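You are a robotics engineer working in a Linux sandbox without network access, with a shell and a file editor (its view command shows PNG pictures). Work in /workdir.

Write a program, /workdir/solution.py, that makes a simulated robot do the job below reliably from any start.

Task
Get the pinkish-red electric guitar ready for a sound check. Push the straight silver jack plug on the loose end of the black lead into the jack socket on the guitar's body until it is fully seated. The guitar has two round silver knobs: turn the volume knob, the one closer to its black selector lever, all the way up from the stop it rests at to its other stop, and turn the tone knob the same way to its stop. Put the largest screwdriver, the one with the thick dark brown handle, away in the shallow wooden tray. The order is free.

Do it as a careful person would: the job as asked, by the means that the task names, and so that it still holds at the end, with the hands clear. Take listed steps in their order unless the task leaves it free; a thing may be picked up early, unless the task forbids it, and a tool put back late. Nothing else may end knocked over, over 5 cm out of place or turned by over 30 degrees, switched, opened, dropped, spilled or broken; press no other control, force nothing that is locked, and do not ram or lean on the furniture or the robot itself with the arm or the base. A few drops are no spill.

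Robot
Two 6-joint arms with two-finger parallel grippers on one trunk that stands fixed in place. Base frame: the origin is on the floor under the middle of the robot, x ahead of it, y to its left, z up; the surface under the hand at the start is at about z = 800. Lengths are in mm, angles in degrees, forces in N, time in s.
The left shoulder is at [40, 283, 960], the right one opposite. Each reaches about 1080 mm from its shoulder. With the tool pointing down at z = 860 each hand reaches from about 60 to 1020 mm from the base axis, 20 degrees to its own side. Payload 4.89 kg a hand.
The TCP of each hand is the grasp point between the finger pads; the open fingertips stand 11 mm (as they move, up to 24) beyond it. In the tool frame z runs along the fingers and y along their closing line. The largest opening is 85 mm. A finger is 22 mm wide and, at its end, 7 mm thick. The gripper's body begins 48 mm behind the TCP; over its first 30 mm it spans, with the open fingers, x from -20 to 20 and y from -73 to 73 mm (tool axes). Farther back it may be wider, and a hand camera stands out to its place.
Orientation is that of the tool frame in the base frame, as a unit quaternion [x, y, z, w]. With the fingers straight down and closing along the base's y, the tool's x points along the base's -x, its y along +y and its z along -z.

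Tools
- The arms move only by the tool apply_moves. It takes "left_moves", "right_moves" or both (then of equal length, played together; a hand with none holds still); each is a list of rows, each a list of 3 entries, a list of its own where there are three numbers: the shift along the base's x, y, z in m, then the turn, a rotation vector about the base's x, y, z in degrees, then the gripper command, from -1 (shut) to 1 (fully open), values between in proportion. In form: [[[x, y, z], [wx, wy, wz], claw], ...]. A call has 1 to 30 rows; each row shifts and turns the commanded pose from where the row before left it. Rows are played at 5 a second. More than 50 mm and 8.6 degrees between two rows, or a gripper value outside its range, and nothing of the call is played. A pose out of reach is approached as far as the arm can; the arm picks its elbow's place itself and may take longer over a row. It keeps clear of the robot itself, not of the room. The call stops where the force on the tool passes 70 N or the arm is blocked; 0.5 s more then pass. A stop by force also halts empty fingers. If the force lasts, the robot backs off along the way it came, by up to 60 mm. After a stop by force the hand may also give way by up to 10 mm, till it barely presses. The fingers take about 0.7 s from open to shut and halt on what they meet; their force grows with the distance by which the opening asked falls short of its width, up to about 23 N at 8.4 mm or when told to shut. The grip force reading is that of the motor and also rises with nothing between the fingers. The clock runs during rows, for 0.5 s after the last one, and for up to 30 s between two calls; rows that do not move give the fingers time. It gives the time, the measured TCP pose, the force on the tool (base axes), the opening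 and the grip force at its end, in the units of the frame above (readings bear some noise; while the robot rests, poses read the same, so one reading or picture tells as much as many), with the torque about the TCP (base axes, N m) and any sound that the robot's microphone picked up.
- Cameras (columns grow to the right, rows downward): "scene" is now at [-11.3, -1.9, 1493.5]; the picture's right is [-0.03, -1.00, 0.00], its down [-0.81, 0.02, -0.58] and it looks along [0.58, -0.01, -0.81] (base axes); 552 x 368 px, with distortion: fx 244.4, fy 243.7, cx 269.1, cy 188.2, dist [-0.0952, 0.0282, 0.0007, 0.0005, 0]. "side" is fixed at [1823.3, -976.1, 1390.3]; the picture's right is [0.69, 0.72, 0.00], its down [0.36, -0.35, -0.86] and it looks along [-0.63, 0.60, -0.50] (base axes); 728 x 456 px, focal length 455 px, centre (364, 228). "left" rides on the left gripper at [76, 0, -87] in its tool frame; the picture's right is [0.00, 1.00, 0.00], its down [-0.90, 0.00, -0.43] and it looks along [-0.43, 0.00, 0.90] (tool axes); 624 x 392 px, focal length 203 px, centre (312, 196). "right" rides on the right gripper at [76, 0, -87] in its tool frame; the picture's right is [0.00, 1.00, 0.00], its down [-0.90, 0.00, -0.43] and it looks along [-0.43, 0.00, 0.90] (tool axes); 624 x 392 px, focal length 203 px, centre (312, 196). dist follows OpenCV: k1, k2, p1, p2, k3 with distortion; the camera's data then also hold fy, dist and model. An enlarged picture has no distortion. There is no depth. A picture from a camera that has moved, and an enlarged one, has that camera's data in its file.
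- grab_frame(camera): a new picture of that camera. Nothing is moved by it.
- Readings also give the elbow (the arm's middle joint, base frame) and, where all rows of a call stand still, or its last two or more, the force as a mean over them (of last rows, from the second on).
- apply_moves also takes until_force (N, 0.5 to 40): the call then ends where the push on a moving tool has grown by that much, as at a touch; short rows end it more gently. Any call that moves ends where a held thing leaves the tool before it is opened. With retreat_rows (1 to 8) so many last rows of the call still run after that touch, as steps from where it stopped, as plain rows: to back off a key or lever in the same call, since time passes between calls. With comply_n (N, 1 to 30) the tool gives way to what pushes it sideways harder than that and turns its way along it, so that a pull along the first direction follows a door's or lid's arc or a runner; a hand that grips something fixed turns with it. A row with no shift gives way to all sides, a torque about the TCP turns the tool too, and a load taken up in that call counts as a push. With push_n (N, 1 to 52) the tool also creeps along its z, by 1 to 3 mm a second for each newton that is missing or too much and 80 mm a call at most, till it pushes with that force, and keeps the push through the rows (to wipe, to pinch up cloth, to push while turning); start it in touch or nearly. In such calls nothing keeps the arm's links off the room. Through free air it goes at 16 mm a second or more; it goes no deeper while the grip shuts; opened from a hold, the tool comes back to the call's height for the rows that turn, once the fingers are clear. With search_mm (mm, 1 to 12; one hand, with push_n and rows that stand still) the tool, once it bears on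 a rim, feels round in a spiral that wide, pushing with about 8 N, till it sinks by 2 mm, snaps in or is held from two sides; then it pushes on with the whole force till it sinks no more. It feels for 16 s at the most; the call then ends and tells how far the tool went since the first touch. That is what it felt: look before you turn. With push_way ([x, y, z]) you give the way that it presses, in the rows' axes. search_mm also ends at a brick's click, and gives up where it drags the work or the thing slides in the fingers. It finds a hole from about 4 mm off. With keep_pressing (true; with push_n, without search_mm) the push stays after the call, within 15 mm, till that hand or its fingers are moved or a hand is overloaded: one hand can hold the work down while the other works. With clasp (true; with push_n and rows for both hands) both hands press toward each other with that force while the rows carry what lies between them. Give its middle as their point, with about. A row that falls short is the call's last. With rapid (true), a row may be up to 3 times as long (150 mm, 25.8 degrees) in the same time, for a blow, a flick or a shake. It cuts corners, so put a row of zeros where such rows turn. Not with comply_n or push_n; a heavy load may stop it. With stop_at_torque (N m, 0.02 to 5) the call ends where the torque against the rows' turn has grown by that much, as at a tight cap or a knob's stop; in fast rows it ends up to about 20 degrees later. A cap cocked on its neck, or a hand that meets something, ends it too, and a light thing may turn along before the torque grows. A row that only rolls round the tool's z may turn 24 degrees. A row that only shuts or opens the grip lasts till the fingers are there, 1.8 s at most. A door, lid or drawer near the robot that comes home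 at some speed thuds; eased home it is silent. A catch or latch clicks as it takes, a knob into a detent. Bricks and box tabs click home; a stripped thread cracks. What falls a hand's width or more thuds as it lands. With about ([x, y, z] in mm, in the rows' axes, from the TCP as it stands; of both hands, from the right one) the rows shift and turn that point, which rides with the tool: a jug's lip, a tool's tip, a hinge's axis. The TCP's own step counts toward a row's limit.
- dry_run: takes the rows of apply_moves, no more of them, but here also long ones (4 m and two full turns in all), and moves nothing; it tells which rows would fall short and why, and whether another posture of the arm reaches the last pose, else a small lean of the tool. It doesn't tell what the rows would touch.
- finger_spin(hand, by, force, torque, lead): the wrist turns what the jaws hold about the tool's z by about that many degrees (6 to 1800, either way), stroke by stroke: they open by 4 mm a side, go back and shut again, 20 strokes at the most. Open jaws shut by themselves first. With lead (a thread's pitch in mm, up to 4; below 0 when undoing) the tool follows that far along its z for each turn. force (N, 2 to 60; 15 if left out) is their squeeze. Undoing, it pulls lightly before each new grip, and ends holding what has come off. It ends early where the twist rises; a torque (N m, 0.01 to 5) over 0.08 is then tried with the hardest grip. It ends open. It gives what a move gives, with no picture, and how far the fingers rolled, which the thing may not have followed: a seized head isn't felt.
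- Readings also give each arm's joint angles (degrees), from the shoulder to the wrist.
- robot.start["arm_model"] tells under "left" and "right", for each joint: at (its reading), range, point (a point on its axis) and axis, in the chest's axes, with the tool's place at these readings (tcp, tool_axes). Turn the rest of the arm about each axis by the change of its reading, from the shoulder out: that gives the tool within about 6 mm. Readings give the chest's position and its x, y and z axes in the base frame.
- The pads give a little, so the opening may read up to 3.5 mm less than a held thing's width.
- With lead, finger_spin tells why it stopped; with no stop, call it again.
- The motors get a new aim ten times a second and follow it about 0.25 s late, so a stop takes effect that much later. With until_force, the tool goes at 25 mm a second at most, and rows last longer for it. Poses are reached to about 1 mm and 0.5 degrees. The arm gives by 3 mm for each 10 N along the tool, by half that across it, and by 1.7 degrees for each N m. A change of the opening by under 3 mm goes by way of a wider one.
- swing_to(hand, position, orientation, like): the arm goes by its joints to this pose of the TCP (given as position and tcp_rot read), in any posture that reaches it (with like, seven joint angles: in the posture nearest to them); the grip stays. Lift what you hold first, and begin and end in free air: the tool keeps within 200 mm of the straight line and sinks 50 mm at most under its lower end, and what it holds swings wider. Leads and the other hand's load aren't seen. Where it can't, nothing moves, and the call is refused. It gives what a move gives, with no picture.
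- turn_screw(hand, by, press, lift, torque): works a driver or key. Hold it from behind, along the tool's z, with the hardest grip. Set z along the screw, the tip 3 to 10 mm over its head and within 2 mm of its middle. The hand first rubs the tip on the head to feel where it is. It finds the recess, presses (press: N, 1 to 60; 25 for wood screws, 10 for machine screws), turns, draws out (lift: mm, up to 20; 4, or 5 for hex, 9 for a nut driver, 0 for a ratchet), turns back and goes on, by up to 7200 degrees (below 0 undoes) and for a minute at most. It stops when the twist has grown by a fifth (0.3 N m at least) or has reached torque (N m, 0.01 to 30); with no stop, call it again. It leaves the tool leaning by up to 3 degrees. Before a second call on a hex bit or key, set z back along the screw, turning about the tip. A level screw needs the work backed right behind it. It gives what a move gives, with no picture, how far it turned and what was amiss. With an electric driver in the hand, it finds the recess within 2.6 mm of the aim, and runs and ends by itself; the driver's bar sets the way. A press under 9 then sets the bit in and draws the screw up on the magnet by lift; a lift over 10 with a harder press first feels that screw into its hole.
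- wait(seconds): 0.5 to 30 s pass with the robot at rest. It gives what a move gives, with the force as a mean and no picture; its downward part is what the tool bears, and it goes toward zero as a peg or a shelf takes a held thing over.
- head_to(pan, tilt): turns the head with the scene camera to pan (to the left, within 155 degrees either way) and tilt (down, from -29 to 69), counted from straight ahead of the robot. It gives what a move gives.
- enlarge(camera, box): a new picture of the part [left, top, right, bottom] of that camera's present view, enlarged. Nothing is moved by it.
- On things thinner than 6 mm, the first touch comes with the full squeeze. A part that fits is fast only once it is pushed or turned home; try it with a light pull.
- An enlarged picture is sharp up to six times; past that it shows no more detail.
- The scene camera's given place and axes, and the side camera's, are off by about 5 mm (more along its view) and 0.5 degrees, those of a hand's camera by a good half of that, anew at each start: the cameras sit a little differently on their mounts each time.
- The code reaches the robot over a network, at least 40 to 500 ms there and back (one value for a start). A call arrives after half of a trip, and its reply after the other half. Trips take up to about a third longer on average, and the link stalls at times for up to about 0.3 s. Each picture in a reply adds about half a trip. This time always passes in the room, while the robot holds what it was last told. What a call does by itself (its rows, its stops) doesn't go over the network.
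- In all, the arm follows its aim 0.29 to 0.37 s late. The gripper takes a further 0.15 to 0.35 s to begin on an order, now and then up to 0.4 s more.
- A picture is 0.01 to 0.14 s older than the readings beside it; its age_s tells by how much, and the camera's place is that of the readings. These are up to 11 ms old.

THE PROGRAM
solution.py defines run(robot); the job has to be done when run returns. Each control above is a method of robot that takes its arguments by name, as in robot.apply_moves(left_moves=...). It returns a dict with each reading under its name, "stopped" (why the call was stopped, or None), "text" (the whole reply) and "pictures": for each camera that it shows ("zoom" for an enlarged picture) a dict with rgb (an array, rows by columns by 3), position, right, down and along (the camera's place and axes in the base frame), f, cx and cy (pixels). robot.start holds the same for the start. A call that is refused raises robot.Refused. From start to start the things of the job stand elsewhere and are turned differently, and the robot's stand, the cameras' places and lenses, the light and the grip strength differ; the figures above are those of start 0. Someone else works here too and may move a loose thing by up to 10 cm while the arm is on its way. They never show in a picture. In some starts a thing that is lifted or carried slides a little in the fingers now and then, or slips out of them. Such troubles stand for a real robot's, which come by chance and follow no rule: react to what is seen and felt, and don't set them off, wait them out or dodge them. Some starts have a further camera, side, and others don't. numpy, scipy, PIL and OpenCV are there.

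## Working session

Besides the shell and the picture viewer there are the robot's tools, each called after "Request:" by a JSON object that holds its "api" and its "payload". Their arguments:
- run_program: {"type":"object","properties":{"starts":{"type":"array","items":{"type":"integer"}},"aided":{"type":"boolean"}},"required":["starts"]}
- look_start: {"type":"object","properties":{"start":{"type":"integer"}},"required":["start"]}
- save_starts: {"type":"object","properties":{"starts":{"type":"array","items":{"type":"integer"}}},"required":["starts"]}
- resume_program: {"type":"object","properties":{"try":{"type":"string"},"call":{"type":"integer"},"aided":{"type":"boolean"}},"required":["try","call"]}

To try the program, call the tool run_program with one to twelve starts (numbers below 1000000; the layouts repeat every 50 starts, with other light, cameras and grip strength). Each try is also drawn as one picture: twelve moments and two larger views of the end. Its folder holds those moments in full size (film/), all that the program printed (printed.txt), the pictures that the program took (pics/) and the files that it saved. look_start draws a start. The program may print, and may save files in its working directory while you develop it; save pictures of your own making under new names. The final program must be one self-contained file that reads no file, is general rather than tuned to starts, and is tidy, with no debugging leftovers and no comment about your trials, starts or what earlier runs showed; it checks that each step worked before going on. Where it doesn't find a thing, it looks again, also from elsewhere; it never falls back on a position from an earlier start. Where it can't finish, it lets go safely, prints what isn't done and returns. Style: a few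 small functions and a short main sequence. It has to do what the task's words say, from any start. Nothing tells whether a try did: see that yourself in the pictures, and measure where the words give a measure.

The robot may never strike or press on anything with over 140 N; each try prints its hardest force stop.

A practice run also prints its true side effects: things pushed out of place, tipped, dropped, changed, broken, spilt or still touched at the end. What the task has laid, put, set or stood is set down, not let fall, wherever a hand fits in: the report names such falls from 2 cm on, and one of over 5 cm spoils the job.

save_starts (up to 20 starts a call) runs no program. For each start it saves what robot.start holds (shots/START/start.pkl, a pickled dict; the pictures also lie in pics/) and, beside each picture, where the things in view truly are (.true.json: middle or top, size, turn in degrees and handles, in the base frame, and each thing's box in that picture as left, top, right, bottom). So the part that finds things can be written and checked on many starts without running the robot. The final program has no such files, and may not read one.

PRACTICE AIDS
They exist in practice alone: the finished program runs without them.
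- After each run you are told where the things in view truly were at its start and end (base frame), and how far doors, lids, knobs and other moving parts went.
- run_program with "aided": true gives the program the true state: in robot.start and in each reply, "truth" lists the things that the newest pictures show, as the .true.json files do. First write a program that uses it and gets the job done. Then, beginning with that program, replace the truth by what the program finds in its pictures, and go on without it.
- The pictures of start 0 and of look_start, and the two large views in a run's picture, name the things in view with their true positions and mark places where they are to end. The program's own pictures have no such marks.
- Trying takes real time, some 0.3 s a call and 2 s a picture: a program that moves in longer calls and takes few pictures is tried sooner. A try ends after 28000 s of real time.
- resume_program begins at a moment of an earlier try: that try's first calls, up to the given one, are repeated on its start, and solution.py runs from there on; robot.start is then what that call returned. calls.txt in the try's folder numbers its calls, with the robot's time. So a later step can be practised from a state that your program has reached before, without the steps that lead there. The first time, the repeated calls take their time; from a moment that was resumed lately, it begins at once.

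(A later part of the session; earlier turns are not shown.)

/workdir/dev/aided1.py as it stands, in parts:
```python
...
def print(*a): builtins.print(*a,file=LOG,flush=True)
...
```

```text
truly, parts that move: guitar volume knob turns from 0 (shut) to 300 (open) degrees: 0 at the start, 0 to 0 on the way, 0 at the end; guitar tone knob turns from 0 (shut) to 300 (open) degrees: 150 at the start, 150 to 150 on the way, 150 at the end; pickup selector switch turns from -28 (shut) to 28 (open) degrees: -28 at the start, -28 to -28 on the way, -28 at the end; bit case clasp turns from 90 (shut) to 0 (open) degrees: -0 at the start, -0 to -0 on the way, -0 at the end; bit case lid turns from 180 (shut) to 0 (open) degrees: 0 at the start, 0 to 0 on the way, 0 at the end; diagonal pliers handle turns from 0 (shut) to -24 (open) degrees: 0 at the start, 0 to 0 on the way, 0 at the end; tuner key slides from 0 (shut) to 2 (open) mm: -0 at the start, -0 to -0 on the way, -0 at the end; neck pickup slides from -3 (shut) to 2 (open) mm: -0 at the start, -0 to -0 on the way, -0 at the end

start 15: the program ran to its end; ended at 125 s after 77 calls; force stops 0; side effects: none; picture: runs/010_start15/film.png
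truly, at the start (base frame, mm): straight jack plug middle [552.0, -400.0, 806.0], turned -90.0 degrees; electric guitar middle [1066.0, -198.0, 829.0], turned -30.0 degrees; guitar volume knob middle [698.0, -99.0, 853.0], turned to 0.0 degrees (shut 0.0, open 300.0); guitar tone knob middle [670.0, -83.0, 853.0], turned to 150.0 degrees (shut 0.0, open 300.0); large screwdriver middle [820.0, -318.0, 817.0], turned 24.0 degrees; parts tray top [473.0, 367.0, 804.0], turned -4.0 degrees; narrow slotted bit middle [662.0, -498.0, 807.0], turned -107.0 degrees; bit case clasp middle [724.0, -398.0, 815.0], turned to -0.0 degrees (shut 90.0, open 0.0); small cross-head bit middle [676.0, -503.0, 807.0], turned -107.0 degrees; bit case lid middle [711.0, -441.0, 805.0], turned to 0.0 degrees (shut 180.0, open 0.0); wide slotted bit middle [690.0, -507.0, 807.0], turned -107.0 degrees; bit case middle [690.0, -509.0, 809.0], turned -107.0 degrees; hex key middle [518.0, 325.0, 806.0], turned -1.0 degrees; large cross-head bit middle [705.0, -511.0, 807.0], turned -107.0 degrees; hex bit middle [719.0, -516.0, 807.0], turned -107.0 degrees; parts tray middle [473.0, 367.0, 820.0], turned -4.0 degrees
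truly, at the end (base frame, mm): straight jack plug middle [645.0, -70.0, 856.0], turned -87.0 degrees; electric guitar middle [1066.0, -198.0, 829.0], turned -30.0 degrees; guitar volume knob middle [698.0, -99.0, 853.0], turned to 0.0 degrees (shut 0.0, open 300.0); guitar tone knob middle [670.0, -83.0, 853.0], turned to 150.0 degrees (shut 0.0, open 300.0); large screwdriver middle [473.0, 366.0, 821.0], turned -94.0 degrees; parts tray top [473.0, 367.0, 804.0], turned -4.0 degrees; pickup selector switch middle [727.0, -113.0, 858.0], turned to -28.0 degrees (shut -28.0, open 28.0); hex key middle [518.0, 325.0, 806.0], turned -1.0 degrees; neck pickup middle [897.0, -103.0, 848.0], slid to -0.0 (shut -3.0, open 2.0); parts tray middle [473.0, 367.0, 820.0], turned -4.0 degrees; bit case clasp middle [724.0, -398.0, 815.0], turned to -0.0 degrees (shut 90.0, open 0.0); diagonal pliers middle [792.0, -378.0, 805.0], turned -131.0 degrees; bit case lid middle [711.0, -441.0, 805.0], turned to 0.0 degrees (shut 180.0, open 0.0); diagonal pliers handle middle [810.0, -407.0, 805.0], turned to 0.0 degrees (shut 0.0, open -24.0)
truly, parts that move: guitar volume knob turns from 0 (shut) to 300 (open) degrees: 0 at the start, 0 to 0 on the way, 0 at the end; guitar tone knob turns from 0 (shut) to 300 (open) degrees: 150 at the start, 150 to 150 on the way, 150 at the end; bit case clasp turns from 90 (shut) to 0 (open) degrees: -0 at the start, -0 to -0 on the way, -0 at the end; bit case lid turns from 180 (shut) to 0 (open) degrees: 0 at the start, 0 to 0 on the way, 0 at the end; diagonal pliers handle turns from 0 (shut) to -24 (open) degrees: 0 at the start, 0 to 0 on the way, 0 at the end; tuner key slides from 0 (shut) to 2 (open) mm: -0 at the start, -0 to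 -0 on the way, -0 at the end; pickup selector switch turns from -28 (shut) to 28 (open) degrees: -28 at the start, -28 to -28 on the way, -28 at the end; neck pickup slides from -3 (shut) to 2 (open) mm: -0 at the start, -0 to -0 on the way, -0 at the end

start 16: the program ran to its end; ended at 106 s after 59 calls; force stops 0; side effects: none; picture: runs/010_start16/film.png
truly, at the start (base frame, mm): straight jack plug middle [552.0, -350.0, 806.0], turned -90.0 degrees; electric guitar middle [1066.0, -148.0, 829.0], turned -30.0 degrees; guitar volume knob middle [698.0, -49.0, 853.0], turned to 0.0 degrees (shut 0.0, open 300.0); guitar tone knob middle [670.0, -33.0, 853.0], turned to 150.0 degrees (shut 0.0, open 300.0); large screwdriver middle [820.0, -268.0, 817.0], turned 24.0 degrees; parts tray top [400.0, 152.0, 804.0], turned 164.0 degrees; parts tray middle [400.0, 152.0, 820.0], turned 164.0 degrees; hex key middle [365.0, 202.0, 806.0], turned 167.0 degrees; narrow slotted bit middle [662.0, -448.0, 807.0], turned -107.0 degrees; bit case clasp middle [724.0, -348.0, 815.0], turned to -0.0 degrees (shut 90.0, open 0.0); small cross-head bit middle [676.0, -453.0, 807.0], turned -107.0 degrees; bit case lid middle [711.0, -391.0, 805.0], turned to 0.0 degrees (shut 180.0, open 0.0); wide slotted bit middle [691.0, -457.0, 807.0], turned -107.0 degrees; bit case middle [690.0, -459.0, 809.0], turned -107.0 degrees; large cross-head bit middle [705.0, -461.0, 807.0], turned -107.0 degrees
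truly, at the end (base frame, mm): straight jack plug middle [645.0, -20.0, 856.0], turned -89.0 degrees; electric guitar middle [1066.0, -148.0, 829.0], turned -30.0 degrees; guitar volume knob middle [698.0, -49.0, 853.0], turned to 0.0 degrees (shut 0.0, open 300.0); guitar tone knob middle [670.0, -33.0, 853.0], turned to 150.0 degrees (shut 0.0, open 300.0); large screwdriver middle [401.0, 153.0, 821.0], turned 74.0 degrees; parts tray top [400.0, 152.0, 804.0], turned 164.0 degrees; pickup selector switch middle [728.0, -63.0, 858.0], turned to -28.0 degrees (shut -28.0, open 28.0); parts tray middle [400.0, 152.0, 820.0], turned 164.0 degrees; neck pickup middle [897.0, -53.0, 848.0], slid to -0.0 (shut -3.0, open 2.0); hex key middle [365.0, 202.0, 806.0], turned 167.0 degrees; bit case clasp middle [724.0, -348.0, 815.0], turned to -0.0 degrees (shut 90.0, open 0.0); diagonal pliers middle [793.0, -328.0, 805.0], turned -131.0 degrees; bit case lid middle [711.0, -391.0, 805.0], turned to 0.0 degrees (shut 180.0, open 0.0); diagonal pliers handle middle [810.0, -357.0, 805.0], turned to 0.0 degrees (shut 0.0, open -24.0)
truly, parts that move: guitar volume knob turns from 0 (shut) to 300 (open) degrees: 0 at the start, 0 to 0 on the way, 0 at the end; guitar tone knob turns from 0 (shut) to 300 (open) degrees: 150 at the start, 150 to 150 on the way, 150 at the end; bit case clasp turns from 90 (shut) to 0 (open) degrees: -0 at the start, -0 to -0 on the way, -0 at the end; bit case lid turns from 180 (shut) to 0 (open) degrees: 0 at the start, 0 to 0 on the way, 0 at the end; diagonal pliers handle turns from 0 (shut) to -24 (open) degrees: 0 at the start, 0 to 0 on the way, 0 at the end; tuner key slides from 0 (shut) to 2 (open) mm: -0 at the start, -0 to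 -0 on the way, -0 at the end; pickup selector switch turns from -28 (shut) to 28 (open) degrees: -28 at the start, -28 to -28 on the way, -28 at the end; neck pickup slides from -3 (shut) to 2 (open) mm: -0 at the start, -0 to -0 on the way, -0 at the end

start 17: the program ran to its end; ended at 87 s after 59 calls; force stops 0; side effects: none; picture: runs/010_start17/film.png
truly, at the start (base frame, mm): straight jack plug middle [552.0, -400.0, 806.0], turned -90.0 degrees; electric guitar middle [1066.0, -198.0, 829.0], turned -30.0 degrees; guitar volume knob middle [698.0, -99.0, 853.0], turned to 0.0 degrees (shut 0.0, open 300.0); guitar tone knob middle [670.0, -83.0, 853.0], turned to 150.0 degrees (shut 0.0, open 300.0); large screwdriver middle [820.0, -318.0, 817.0], turned 24.0 degrees; parts tray top [417.0, 144.0, 804.0], turned 15.0 degrees; bit case clasp middle [724.0, -398.0, 815.0], turned to -0.0 degrees (shut 90.0, open 0.0); bit case lid middle [711.0, -441.0, 805.0], turned to 0.0 degrees (shut 180.0, open 0.0); narrow slotted bit middle [662.0, -498.0, 807.0], turned -107.0 degrees; small cross-head bit middle [676.0, -503.0, 807.0], turned -107.0 degrees; wide slotted bit middle [690.0, -507.0, 807.0], turned -107.0 degrees; bit case middle [690.0, -509.0, 809.0], turned -107.0 degrees; large cross-head bit middle [705.0, -511.0, 807.0], turned -107.0 degrees; hex bit middle [719.0, -516.0, 807.0], turned -107.0 degrees; hex key middle [473.0, 120.0, 806.0], turned 19.0 degrees; parts tray middle [417.0, 144.0, 820.0], turned 15.0 degrees
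truly, at the end (base frame, mm): straight jack plug middle [645.0, -70.0, 856.0], turned -88.0 degrees; electric guitar middle [1066.0, -198.0, 829.0], turned -30.0 degrees; guitar volume knob middle [698.0, -99.0, 853.0], turned to 0.0 degrees (shut 0.0, open 300.0); guitar tone knob middle [670.0, -83.0, 853.0], turned to 150.0 degrees (shut 0.0, open 300.0); large screwdriver middle [415.0, 142.0, 821.0], turned 105.0 degrees; parts tray top [417.0, 144.0, 804.0], turned 15.0 degrees; pickup selector switch middle [727.0, -113.0, 858.0], turned to -28.0 degrees (shut -28.0, open 28.0); hex key middle [473.0, 120.0, 806.0], turned 19.0 degrees; parts tray middle [417.0, 144.0, 820.0], turned 15.0 degrees; neck pickup middle [897.0, -103.0, 848.0], slid to -0.0 (shut -3.0, open 2.0); bit case clasp middle [724.0, -398.0, 815.0], turned to -0.0 degrees (shut 90.0, open 0.0); diagonal pliers middle [792.0, -378.0, 805.0], turned -131.0 degrees; bit case lid middle [711.0, -441.0, 805.0], turned to 0.0 degrees (shut 180.0, open 0.0); diagonal pliers handle middle [810.0, -407.0, 805.0], turned to 0.0 degrees (shut 0.0, open -24.0)
truly, parts that move: guitar volume knob turns from 0 (shut) to 300 (open) degrees: 0 at the start, 0 to 0 on the way, 0 at the end; guitar tone knob turns from 0 (shut) to 300 (open) degrees: 150 at the start, 150 to 150 on the way, 150 at the end; bit case clasp turns from 90 (shut) to 0 (open) degrees: -0 at the start, -0 to -0 on the way, -0 at the end; bit case lid turns from 180 (shut) to 0 (open) degrees: 0 at the start, 0 to 0 on the way, 0 at the end; diagonal pliers handle turns from 0 (shut) to -24 (open) degrees: 0 at the start, 0 to 0 on the way, 0 at the end; pickup selector switch turns from -28 (shut) to 28 (open) degrees: -28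 at the start, -28 to -28 on the way, -28 at the end; tuner key slides from 0 (shut) to 2 (open) mm: -0 at the start, -0 to -0 on the way, -0 at the end; neck pickup slides from -3 (shut) to 2 (open) mm: -0 at the start, -0 to -0 on the way, -0 at the end

start 18: the program ran to its end; ended at 84 s after 59 calls; force stops 0; side effects: none; picture: runs/010_start18/film.png
truly, at the start (base frame, mm): straight jack plug middle [552.0, -300.0, 806.0], turned -90.0 degrees; electric guitar middle [1066.0, -98.0, 829.0], turned -30.0 degrees; guitar volume knob middle [698.0, 1.0, 853.0], turned to 0.0 degrees (shut 0.0, open 300.0); guitar tone knob middle [670.0, 17.0, 853.0], turned to 150.0 degrees (shut 0.0, open 300.0); large screwdriver middle [820.0, -218.0, 817.0], turned 24.0 degrees; parts tray top [418.0, 328.0, 804.0], turned 11.0 degrees; hex key middle [472.0, 300.0, 806.0], turned 14.0 degrees; parts tray middle [418.0, 328.0, 820.0], turned 11.0 degrees; pickup selector switch middle [728.0, -13.0, 858.0], turned to -28.0 degrees (shut -28.0, open 28.0); bit case clasp middle [724.0, -298.0, 815.0], turned to -0.0 degrees (shut 90.0, open 0.0); bit case lid middle [711.0, -341.0, 805.0], turned to 0.0 degrees (shut 180.0, open 0.0); ash test board middle [690.0, 620.0, 821.0], turned 0.0 degrees; narrow slotted bit middle [662.0, -398.0, 807.0], turned -107.0 degrees; small cross-head bit middle [676.0, -403.0, 807.0], turned -107.0 degrees; wide slotted bit middle [691.0, -407.0, 807.0], turned -107.0 degrees; diagonal pliers middle [793.0, -278.0, 805.0], turned -131.0 degrees
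truly, at the end (base frame, mm): straight jack plug middle [645.0, 29.0, 856.0], turned -85.0 degrees; electric guitar middle [1066.0, -98.0, 829.0], turned -30.0 degrees; guitar volume knob middle [698.0, 1.0, 853.0], turned to 0.0 degrees (shut 0.0, open 300.0); guitar tone knob middle [670.0, 17.0, 853.0], turned to 150.0 degrees (shut 0.0, open 300.0); large screwdriver middle [417.0, 332.0, 821.0], turned 101.0 degrees; parts tray top [418.0, 328.0, 804.0], turned 11.0 degrees; pickup selector switch middle [728.0, -13.0, 858.0], turned to -28.0 degrees (shut -28.0, open 28.0); hex key middle [472.0, 300.0, 806.0], turned 14.0 degrees; parts tray middle [418.0, 328.0, 820.0], turned 11.0 degrees; neck pickup middle [897.0, -3.0, 848.0], slid to -0.0 (shut -3.0, open 2.0); bit case clasp middle [724.0, -298.0, 815.0], turned to -0.0 degrees (shut 90.0, open 0.0); diagonal pliers middle [793.0, -278.0, 805.0], turned -131.0 degrees; bit case lid middle [711.0, -341.0, 805.0], turned to 0.0 degrees (shut 180.0, open 0.0); diagonal pliers handle middle [810.0, -307.0, 805.0], turned to 0.0 degrees (shut 0.0, open -24.0)
truly, parts that move: guitar volume knob turns from 0 (shut) to 300 (open) degrees: 0 at the start, 0 to 0 on the way, 0 at the end; guitar tone knob turns from 0 (shut) to 300 (open) degrees: 150 at the start, 150 to 150 on the way, 150 at the end; pickup selector switch turns from -28 (shut) to 28 (open) degrees: -28 at the start, -28 to -28 on the way, -28 at the end; bit case clasp turns from 90 (shut) to 0 (open) degrees: -0 at the start, -0 to -0 on the way, -0 at the end; bit case lid turns from 180 (shut) to 0 (open) degrees: 0 at the start, 0 to 0 on the way, 0 at the end; diagonal pliers handle turns from 0 (shut) to -24 (open) degrees: 0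 at the start, 0 to 0 on the way, 0 at the end; tuner key slides from 0 (shut) to 2 (open) mm: -0 at the start, -0 to -0 on the way, -0 at the end; neck pickup slides from -3 (shut) to 2 (open) mm: -0 at the start, -0 to -0 on the way, -0 at the end

start 19: the program ran to its end; ended at 137 s after 77 calls; force stops 0; side effects: none; picture: runs/010_start19/film.png
truly, at the start (base frame, mm): straight jack plug middle [552.0, -300.0, 806.0], turned -90.0 degrees; electric guitar middle [1066.0, -98.0, 829.0], turned -30.0 degrees; guitar volume knob middle [698.0, 1.0, 853.0], turned to 0.0 degrees (shut 0.0, open 300.0); guitar tone knob middle [670.0, 17.0, 853.0], turned to 150.0 degrees (shut 0.0, open 300.0); large screwdriver middle [820.0, -218.0, 817.0], turned 24.0 degrees; parts tray top [411.0, 416.0, 804.0], turned -164.0 degrees; bit case clasp middle [724.0, -298.0, 815.0], turned to -0.0 degrees (shut 90.0, open 0.0); narrow slotted bit middle [662.0, -398.0, 807.0], turned -107.0 degrees; bit case lid middle [711.0, -341.0, 805.0], turned to 0.0 degrees (shut 180.0, open 0.0); small cross-head bit middle [676.0, -403.0, 807.0], turned -107.0 degrees; wide slotted bit middle [691.0, -407.0, 807.0], turned -107.0 degrees; bit case middle [690.0, -409.0, 809.0], turned -107.0 degrees; large cross-head bit middle [705.0, -411.0, 807.0], turned -107.0 degrees; hex bit middle [719.0, -416.0, 807.0], turned -107.0 degrees; diagonal pliers middle [793.0, -278.0, 805.0], turned -131.0 degrees; diagonal pliers handle middle [810.0, -307.0, 805.0], turned to 0.0 degrees (shut 0.0, open -24.0)
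truly, at the end (base frame, mm): straight jack plug middle [645.0, 30.0, 856.0], turned -74.0 degrees; electric guitar middle [1066.0, -98.0, 829.0], turned -30.0 degrees; guitar volume knob middle [698.0, 1.0, 853.0], turned to 0.0 degrees (shut 0.0, open 300.0); guitar tone knob middle [670.0, 17.0, 853.0], turned to 150.0 degrees (shut 0.0, open 300.0); large screwdriver middle [411.0, 418.0, 821.0], turned -74.0 degrees; parts tray top [411.0, 416.0, 804.0], turned -164.0 degrees; pickup selector switch middle [728.0, -13.0, 858.0], turned to -28.0 degrees (shut -28.0, open 28.0); neck pickup middle [897.0, -3.0, 848.0], slid to -0.0 (shut -3.0, open 2.0); parts tray middle [411.0, 416.0, 820.0], turned -164.0 degrees; bit case clasp middle [724.0, -298.0, 815.0], turned to -0.0 degrees (shut 90.0, open 0.0); diagonal pliers middle [793.0, -278.0, 805.0], turned -131.0 degrees; hex key middle [355.0, 439.0, 806.0], turned -161.0 degrees; bit case lid middle [711.0, -341.0, 805.0], turned to 0.0 degrees (shut 180.0, open 0.0); diagonal pliers handle middle [810.0, -307.0, 805.0], turned to 0.0 degrees (shut 0.0, open -24.0); ash test board middle [690.0, 620.0, 821.0], turned 0.0 degrees
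truly, parts that move: guitar volume knob turns from 0 (shut) to 300 (open) degrees: 0 at the start, 0 to 0 on the way, 0 at the end; guitar tone knob turns from 0 (shut) to 300 (open) degrees: 150 at the start, 150 to 150 on the way, 150 at the end; bit case clasp turns from 90 (shut) to 0 (open) degrees: -0 at the start, -0 to -0 on the way, -0 at the end; bit case lid turns from 180 (shut) to 0 (open) degrees: 0 at the start, 0 to 0 on the way, 0 at the end; diagonal pliers handle turns from 0 (shut) to -24 (open) degrees: 0 at the start, 0 to 0 on the way, 0 at the end; tuner key slides from 0 (shut) to 2 (open) mm: -0 at the start, -0 to -0 on the way, -0 at the end; pickup selector switch turns from -28 (shut) to 28 (open) degrees: -28 at the start, -28 to -28 on the way, -28 at the end; neck pickup slides from -3 (shut) to 2 (open) mm: -0 at the start, -0 to -0 on the way, -0 at the end
```

```bash
cd /workdir/runs; grep -v "^left\|^right\|^clock" 010_start9/log.txt | sed 's/gtr:[^|]*tray:[^/]*\/[^/]*\/[0-9]*//; s/sd:[^/]*\/[^/]*\/[0-9]*//; s/the commanded.*//' | tail -42 | cut -c1-200; cat > /workdir/dev/slides.py <<'E'
import re,sys,glob,numpy as np
from scipy.spatial.transform import Rotation as Rot
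att=lambda y,p: Rot.from_euler('z',y,degrees=True)*Rot.from_quat([0,1,0,0])*Rot.from_euler('y',p,degrees=True)
for f in sorted(glob.glob('0[01][09]_start*/log.txt')):
    prev=None; pos={}
    for l in open(f):
        m=re.match(r'([lr]) (\w+) +t ([\d.]+) (\[.*?\]) (\[.*?\]) Fz \S+ w (\S+)',l)
        if not m: continue
        p=np.array(eval(m[4])); y,t=eval(m[5]); w=float(m[6])
        for n in('plug','sd','tray'):
            k=re.search(n+r':(\[.*?\])/(\S+?)/(\d+)',l)
            if not k: continue
            c=np.array(eval(k[1])); rel=att(y,t).inv().apply(c-p)
            held=(n=='sd' and 31<w<33.8 and np.linalg.norm(rel)<90) or (n=='plug' and 12<w<13.5)
            if held:
                if prev is not None and prev[0]==n and np.linalg.norm(rel-prev[1])>2.2 and c[2]>880: print(f[:12],n,'t',m[3],'slide',(rel-prev[1]).round(1),k[2],k[3])
                prev=(n,rel)
            elif prev and prev[0]==n and m[1]=='r': prev=None
            if n=='tray' and n in pos and np.linalg.norm(c-pos[n])>4: print(f[:12],n,'moved',m[3],c-pos[n])
            pos[n]=c
E
python3 /workdir/dev/slides.py
```

```text
l go  t 60.8 [498.0, -110.1, 827.3] [59.0, 0.0] Fz 0.3 w 48.2 0.0 | plug:[602, -300, 806]/-90/90  tray:[577, 416, 820]/-93/0 gtr:[1116, -98, 829]/-30/0 []
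l gri t 62.4 [498.1, -110.1, 827.3] [59.0, 0.0] Fz 0.3 w 33.1 44.4 | plug:[602, -300, 806]/-90/90  tray:[577, 416, 820]/-93/0 gtr:[1116, -98, 829]/-30/0 []
l go  t 64.1 [498.9, -113.7, 898.5] [59.0, 0.0] Fz 0.5 w 0.0 27.8 | plug:[602, -300, 806]/-90/90  tray:[577, 416, 820]/-93/0 gtr:[1116, -98, 829]/-30/0 []
l go  t 64.9 [499.0, -113.2, 898.2] [59.0, 0.0] Fz -0.4 w 0.0 32.4 | plug:[602, -300, 806]/-90/90  tray:[577, 416, 820]/-93/0 gtr:[1116, -98, 829]/-30/0 ['stopped in row 2 (left hand): the held thing 
l go  t 66.2 [498.6, -114.4, 1001.4] [59.0, 0.0] Fz 0.3 w 85.3 0.0 | plug:[602, -300, 806]/-90/90  tray:[577, 416, 820]/-93/0 gtr:[1116, -98, 829]/-30/0 []
r go  t 67.3 [450.2, -600.4, 1099.7] [0.0, -0.0] Fz 0.2 w 48.6 0.0 | plug:[602, -300, 806]/-90/90  tray:[577, 416, 820]/-93/0 gtr:[1116, -98, 829]/-30/0 []
l go  t 68.5 [498.9, -108.7, 958.9] [59.0, -0.0] Fz -0.4 w 85.3 0.0 | plug:[602, -300, 806]/-90/90  tray:[577, 416, 820]/-93/0 gtr:[1116, -98, 829]/-30/0 []
l go  t 69.9 [498.0, -107.3, 877.2] [59.0, 0.0] Fz -0.1 w 48.2 0.1 | plug:[602, -300, 806]/-90/90  tray:[577, 416, 820]/-93/0 gtr:[1116, -98, 829]/-30/0 []
l go  t 70.9 [498.3, -109.2, 874.3] [59.0, -0.0] Fz -0.3 w 48.2 0.0 | plug:[602, -300, 806]/-90/90  tray:[577, 416, 820]/-93/0 gtr:[1116, -98, 829]/-30/0 []
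l go  t 73.5 [497.6, -110.2, 825.7] [59.0, -0.0] Fz -1.3 w 48.2 0.1 | plug:[602, -300, 806]/-90/90  tray:[577, 416, 820]/-93/0 gtr:[1116, -98, 829]/-30/0 []
l gri t 74.8 [497.5, -110.2, 825.7] [59.0, -0.0] Fz -0.9 w 33.2 43.6 | plug:[602, -300, 806]/-90/90  tray:[577, 416, 820]/-93/0 gtr:[1116, -98, 829]/-30/0 []
l go  t 76.6 [499.5, -110.2, 900.5] [59.0, -0.0] Fz -0.8 w 33.2 44.3 | plug:[602, -300, 806]/-90/90  tray:[577, 416, 820]/-93/0 gtr:[1116, -98, 829]/-30/0 []
l go  t 78.7 [508.9, 67.6, 900.4] [38.0, -0.0] Fz -0.9 w 33.2 43.6 | plug:[602, -300, 806]/-90/90  tray:[577, 416, 820]/-93/0 gtr:[1116, -98, 829]/-30/0 []
l go  t 81.0 [524.3, 239.9, 900.7] [18.0, 0.0] Fz -1.1 w 33.2 44.2 | plug:[602, -300, 806]/-90/90  tray:[577, 416, 820]/-93/0 gtr:[1116, -98, 829]/-30/0 []
l go  t 83.4 [536.2, 419.7, 902.6] [-3.0, 0.0] Fz -1.4 w 33.2 43.8 | plug:[602, -300, 806]/-90/90  tray:[577, 416, 820]/-93/0 gtr:[1116, -98, 829]/-30/0 []
l go  t 84.4 [534.5, 417.7, 898.9] [-3.0, 0.0] Fz -1.6 w 33.2 43.9 | plug:[602, -300, 806]/-90/90  tray:[577, 416, 820]/-93/0 gtr:[1116, -98, 829]/-30/0 []
l go  t 88.1 [534.1, 416.8, 829.6] [-3.0, -0.0] Fz 0.1 w 33.2 43.8 | plug:[602, -300, 806]/-90/90  tray:[577, 416, 820]/-93/0 gtr:[1116, -98, 829]/-30/0 ['stopped in row 13 (left hand): the force on t
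l gri t 89.5 [534.0, 416.8, 829.6] [-3.0, -0.0] Fz -0.4 w 48.4 0.0 | plug:[602, -300, 806]/-90/90  tray:[577, 416, 820]/-93/0 gtr:[1116, -98, 829]/-30/0 []
l go  t 92.0 [535.4, 419.7, 990.7] [-3.0, 0.0] Fz 0.1 w 48.4 0.0 | plug:[602, -300, 806]/-90/90  tray:[577, 416, 820]/-93/0 gtr:[1116, -98, 829]/-30/0 []
l go  t 94.2 [449.4, 601.5, 1100.6] [-0.0, 0.0] Fz -0.1 w 48.4 0.0 | plug:[602, -300, 806]/-90/90  tray:[577, 416, 820]/-93/0 gtr:[1116, -98, 829]/-30/0 []
r go  t 98.8 [719.1, 18.3, 929.4] [150.0, 0.0] Fz -0.7 w 85.0 0.1 | plug:[602, -300, 806]/-90/90  tray:[577, 416, 820]/-93/0 gtr:[1116, -98, 829]/-30/0 []
r go  t 104.3 [719.3, 14.3, 930.4] [-30.0, -0.0] Fz 0.2 w 85.0 0.0 | plug:[602, -300, 806]/-90/90  tray:[577, 416, 820]/-93/0 gtr:[1116, -98, 829]/-30/0 []
r go  t 107.0 [654.3, -300.7, 897.7] [0.0, -0.0] Fz 0.0 w 33.8 0.1 | plug:[602, -300, 806]/-90/90  tray:[577, 416, 820]/-93/0 gtr:[1116, -98, 829]/-30/0 []
r go  t 109.0 [614.9, -299.3, 906.1] [0.0, 45.0] Fz 0.6 w 33.8 0.1 | plug:[602, -300, 806]/-90/90  tray:[577, 416, 820]/-93/0 gtr:[1116, -98, 829]/-30/0 []
r go  t 110.3 [618.9, -298.7, 842.9] [-0.0, 46.0] Fz -0.3 w 33.8 0.0 | plug:[602, -300, 806]/-90/90  tray:[577, 416, 820]/-93/0 gtr:[1116, -98, 829]/-30/0 []
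r go  t 111.4 [619.9, -299.8, 844.1] [-0.0, 45.0] Fz 0.2 w 33.8 0.1 | plug:[602, -300, 806]/-90/90  tray:[577, 416, 820]/-93/0 gtr:[1116, -98, 829]/-30/0 []
r go  t 113.5 [618.2, -299.9, 824.2] [0.0, 45.0] Fz 1.2 w 34.4 0.6 | plug:[602, -300, 806]/-90/90  tray:[577, 416, 820]/-93/0 gtr:[1116, -98, 829]/-30/0 ['stopped in row 7 (right hand): the force on t
r go  t 114.4 [619.3, -299.8, 825.4] [0.0, 45.0] Fz -0.7 w 34.2 0.0 | plug:[602, -300, 806]/-90/90  tray:[577, 416, 820]/-93/0 gtr:[1116, -98, 829]/-30/0 []
r gri t 116.0 [619.3, -299.9, 825.3] [0.0, 45.0] Fz -0.6 w 12.7 44.2 | plug:[602, -300, 807]/-90/90  tray:[577, 416, 820]/-93/0 gtr:[1116, -98, 829]/-30/0 []
r go  t 117.6 [619.7, -301.1, 886.6] [0.0, 45.0] Fz -0.4 w 12.7 44.1 | plug:[602, -301, 868]/-90/90  tray:[577, 416, 820]/-93/0 gtr:[1116, -98, 829]/-30/0 []
r go  t 120.1 [619.6, -298.8, 1021.9] [0.0, -0.0] Fz -0.5 w 12.7 43.7 | plug:[620, -299, 997]/-87/46  tray:[577, 416, 820]/-93/0 gtr:[1116, -98, 829]/-30/0 []
r go  t 124.2 [678.3, 28.6, 1018.0] [-1.0, -45.0] Fz -0.5 w 12.7 43.5 | plug:[696, 29, 1001]/-81/5  tray:[577, 416, 820]/-93/0 gtr:[1116, -98, 829]/-30/0 []
r go  t 126.2 [675.8, 28.0, 916.4] [0.0, -45.0] Fz -0.3 w 12.7 43.5 | plug:[693, 28, 899]/-80/5  tray:[577, 416, 820]/-93/0 gtr:[1116, -98, 829]/-30/0 []
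l go  t 129.6 [696.4, 199.4, 978.6] [-90.0, -30.0] Fz 0.1 w 85.1 0.1 | plug:[694, 28, 899]/-80/5  tray:[577, 416, 820]/-93/0 gtr:[1116, -98, 829]/-30/0 []
r go  t 130.8 [676.9, 31.3, 910.7] [0.0, -45.0] Fz 0.0 w 12.7 43.2 | plug:[695, 31, 893]/-80/5  tray:[577, 416, 820]/-93/0 gtr:[1116, -98, 829]/-30/0 []
r src t 148.5 [678.7, 36.8, 897.6] [0.0, -45.0] Fz 5.8 w 12.4 43.6 | plug:[694, 37, 882]/-76/27  tray:[577, 416, 820]/-93/0 gtr:[1116, -98, 829]/-30/0 ['the right tool went since the first touch: [1.9
r gri t 150.2 [678.9, 36.8, 897.7] [0.0, -45.0] Fz -0.2 w 21.3 0.1 | plug:[716, 75, 849]/-124/90  tray:[577, 416, 820]/-93/0 gtr:[1116, -98, 829]/-30/0 []
r go  t 151.7 [684.6, 29.4, 920.7] [-0.0, -45.0] Fz -0.2 w 21.3 0.0 | plug:[716, 75, 849]/-124/90  tray:[577, 416, 820]/-93/0 gtr:[1116, -98, 829]/-30/0 []
r gri t 153.2 [684.6, 29.3, 920.8] [-0.0, -45.0] Fz 0.1 w 0.1 32.3 | plug:[716, 75, 849]/-124/90  tray:[577, 416, 820]/-93/0 gtr:[1116, -98, 829]/-30/0 []
r go  t 156.3 [686.1, 29.7, 885.5] [0.0, -45.0] Fz 0.9 w 0.1 31.7 | plug:[716, 75, 849]/-124/90  tray:[577, 416, 820]/-93/0 gtr:[1116, -98, 829]/-30/0 []
r gri t 157.7 [686.1, 29.7, 885.5] [0.0, -45.0] Fz 0.0 w 25.8 0.1 | plug:[716, 75, 849]/-124/90  tray:[577, 416, 820]/-93/0 gtr:[1116, -98, 829]/-30/0 []
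r go  t 158.8 [645.6, 30.3, 927.8] [0.0, -45.0] Fz -0.4 w 25.8 0.0 | plug:[716, 75, 849]/-124/90  tray:[577, 416, 820]/-93/0 gtr:[1116, -98, 829]/-30/0 []
009_start4/l sd t 23.1 slide [-1.   0.8 -4.4] 60 13
010_start18/ sd t 22.3 slide [-1.8  0.4  1.7] 49 12
010_start9/l plug t 148.5 slide [ 0.5  0.5 -3.5] -76 27
```

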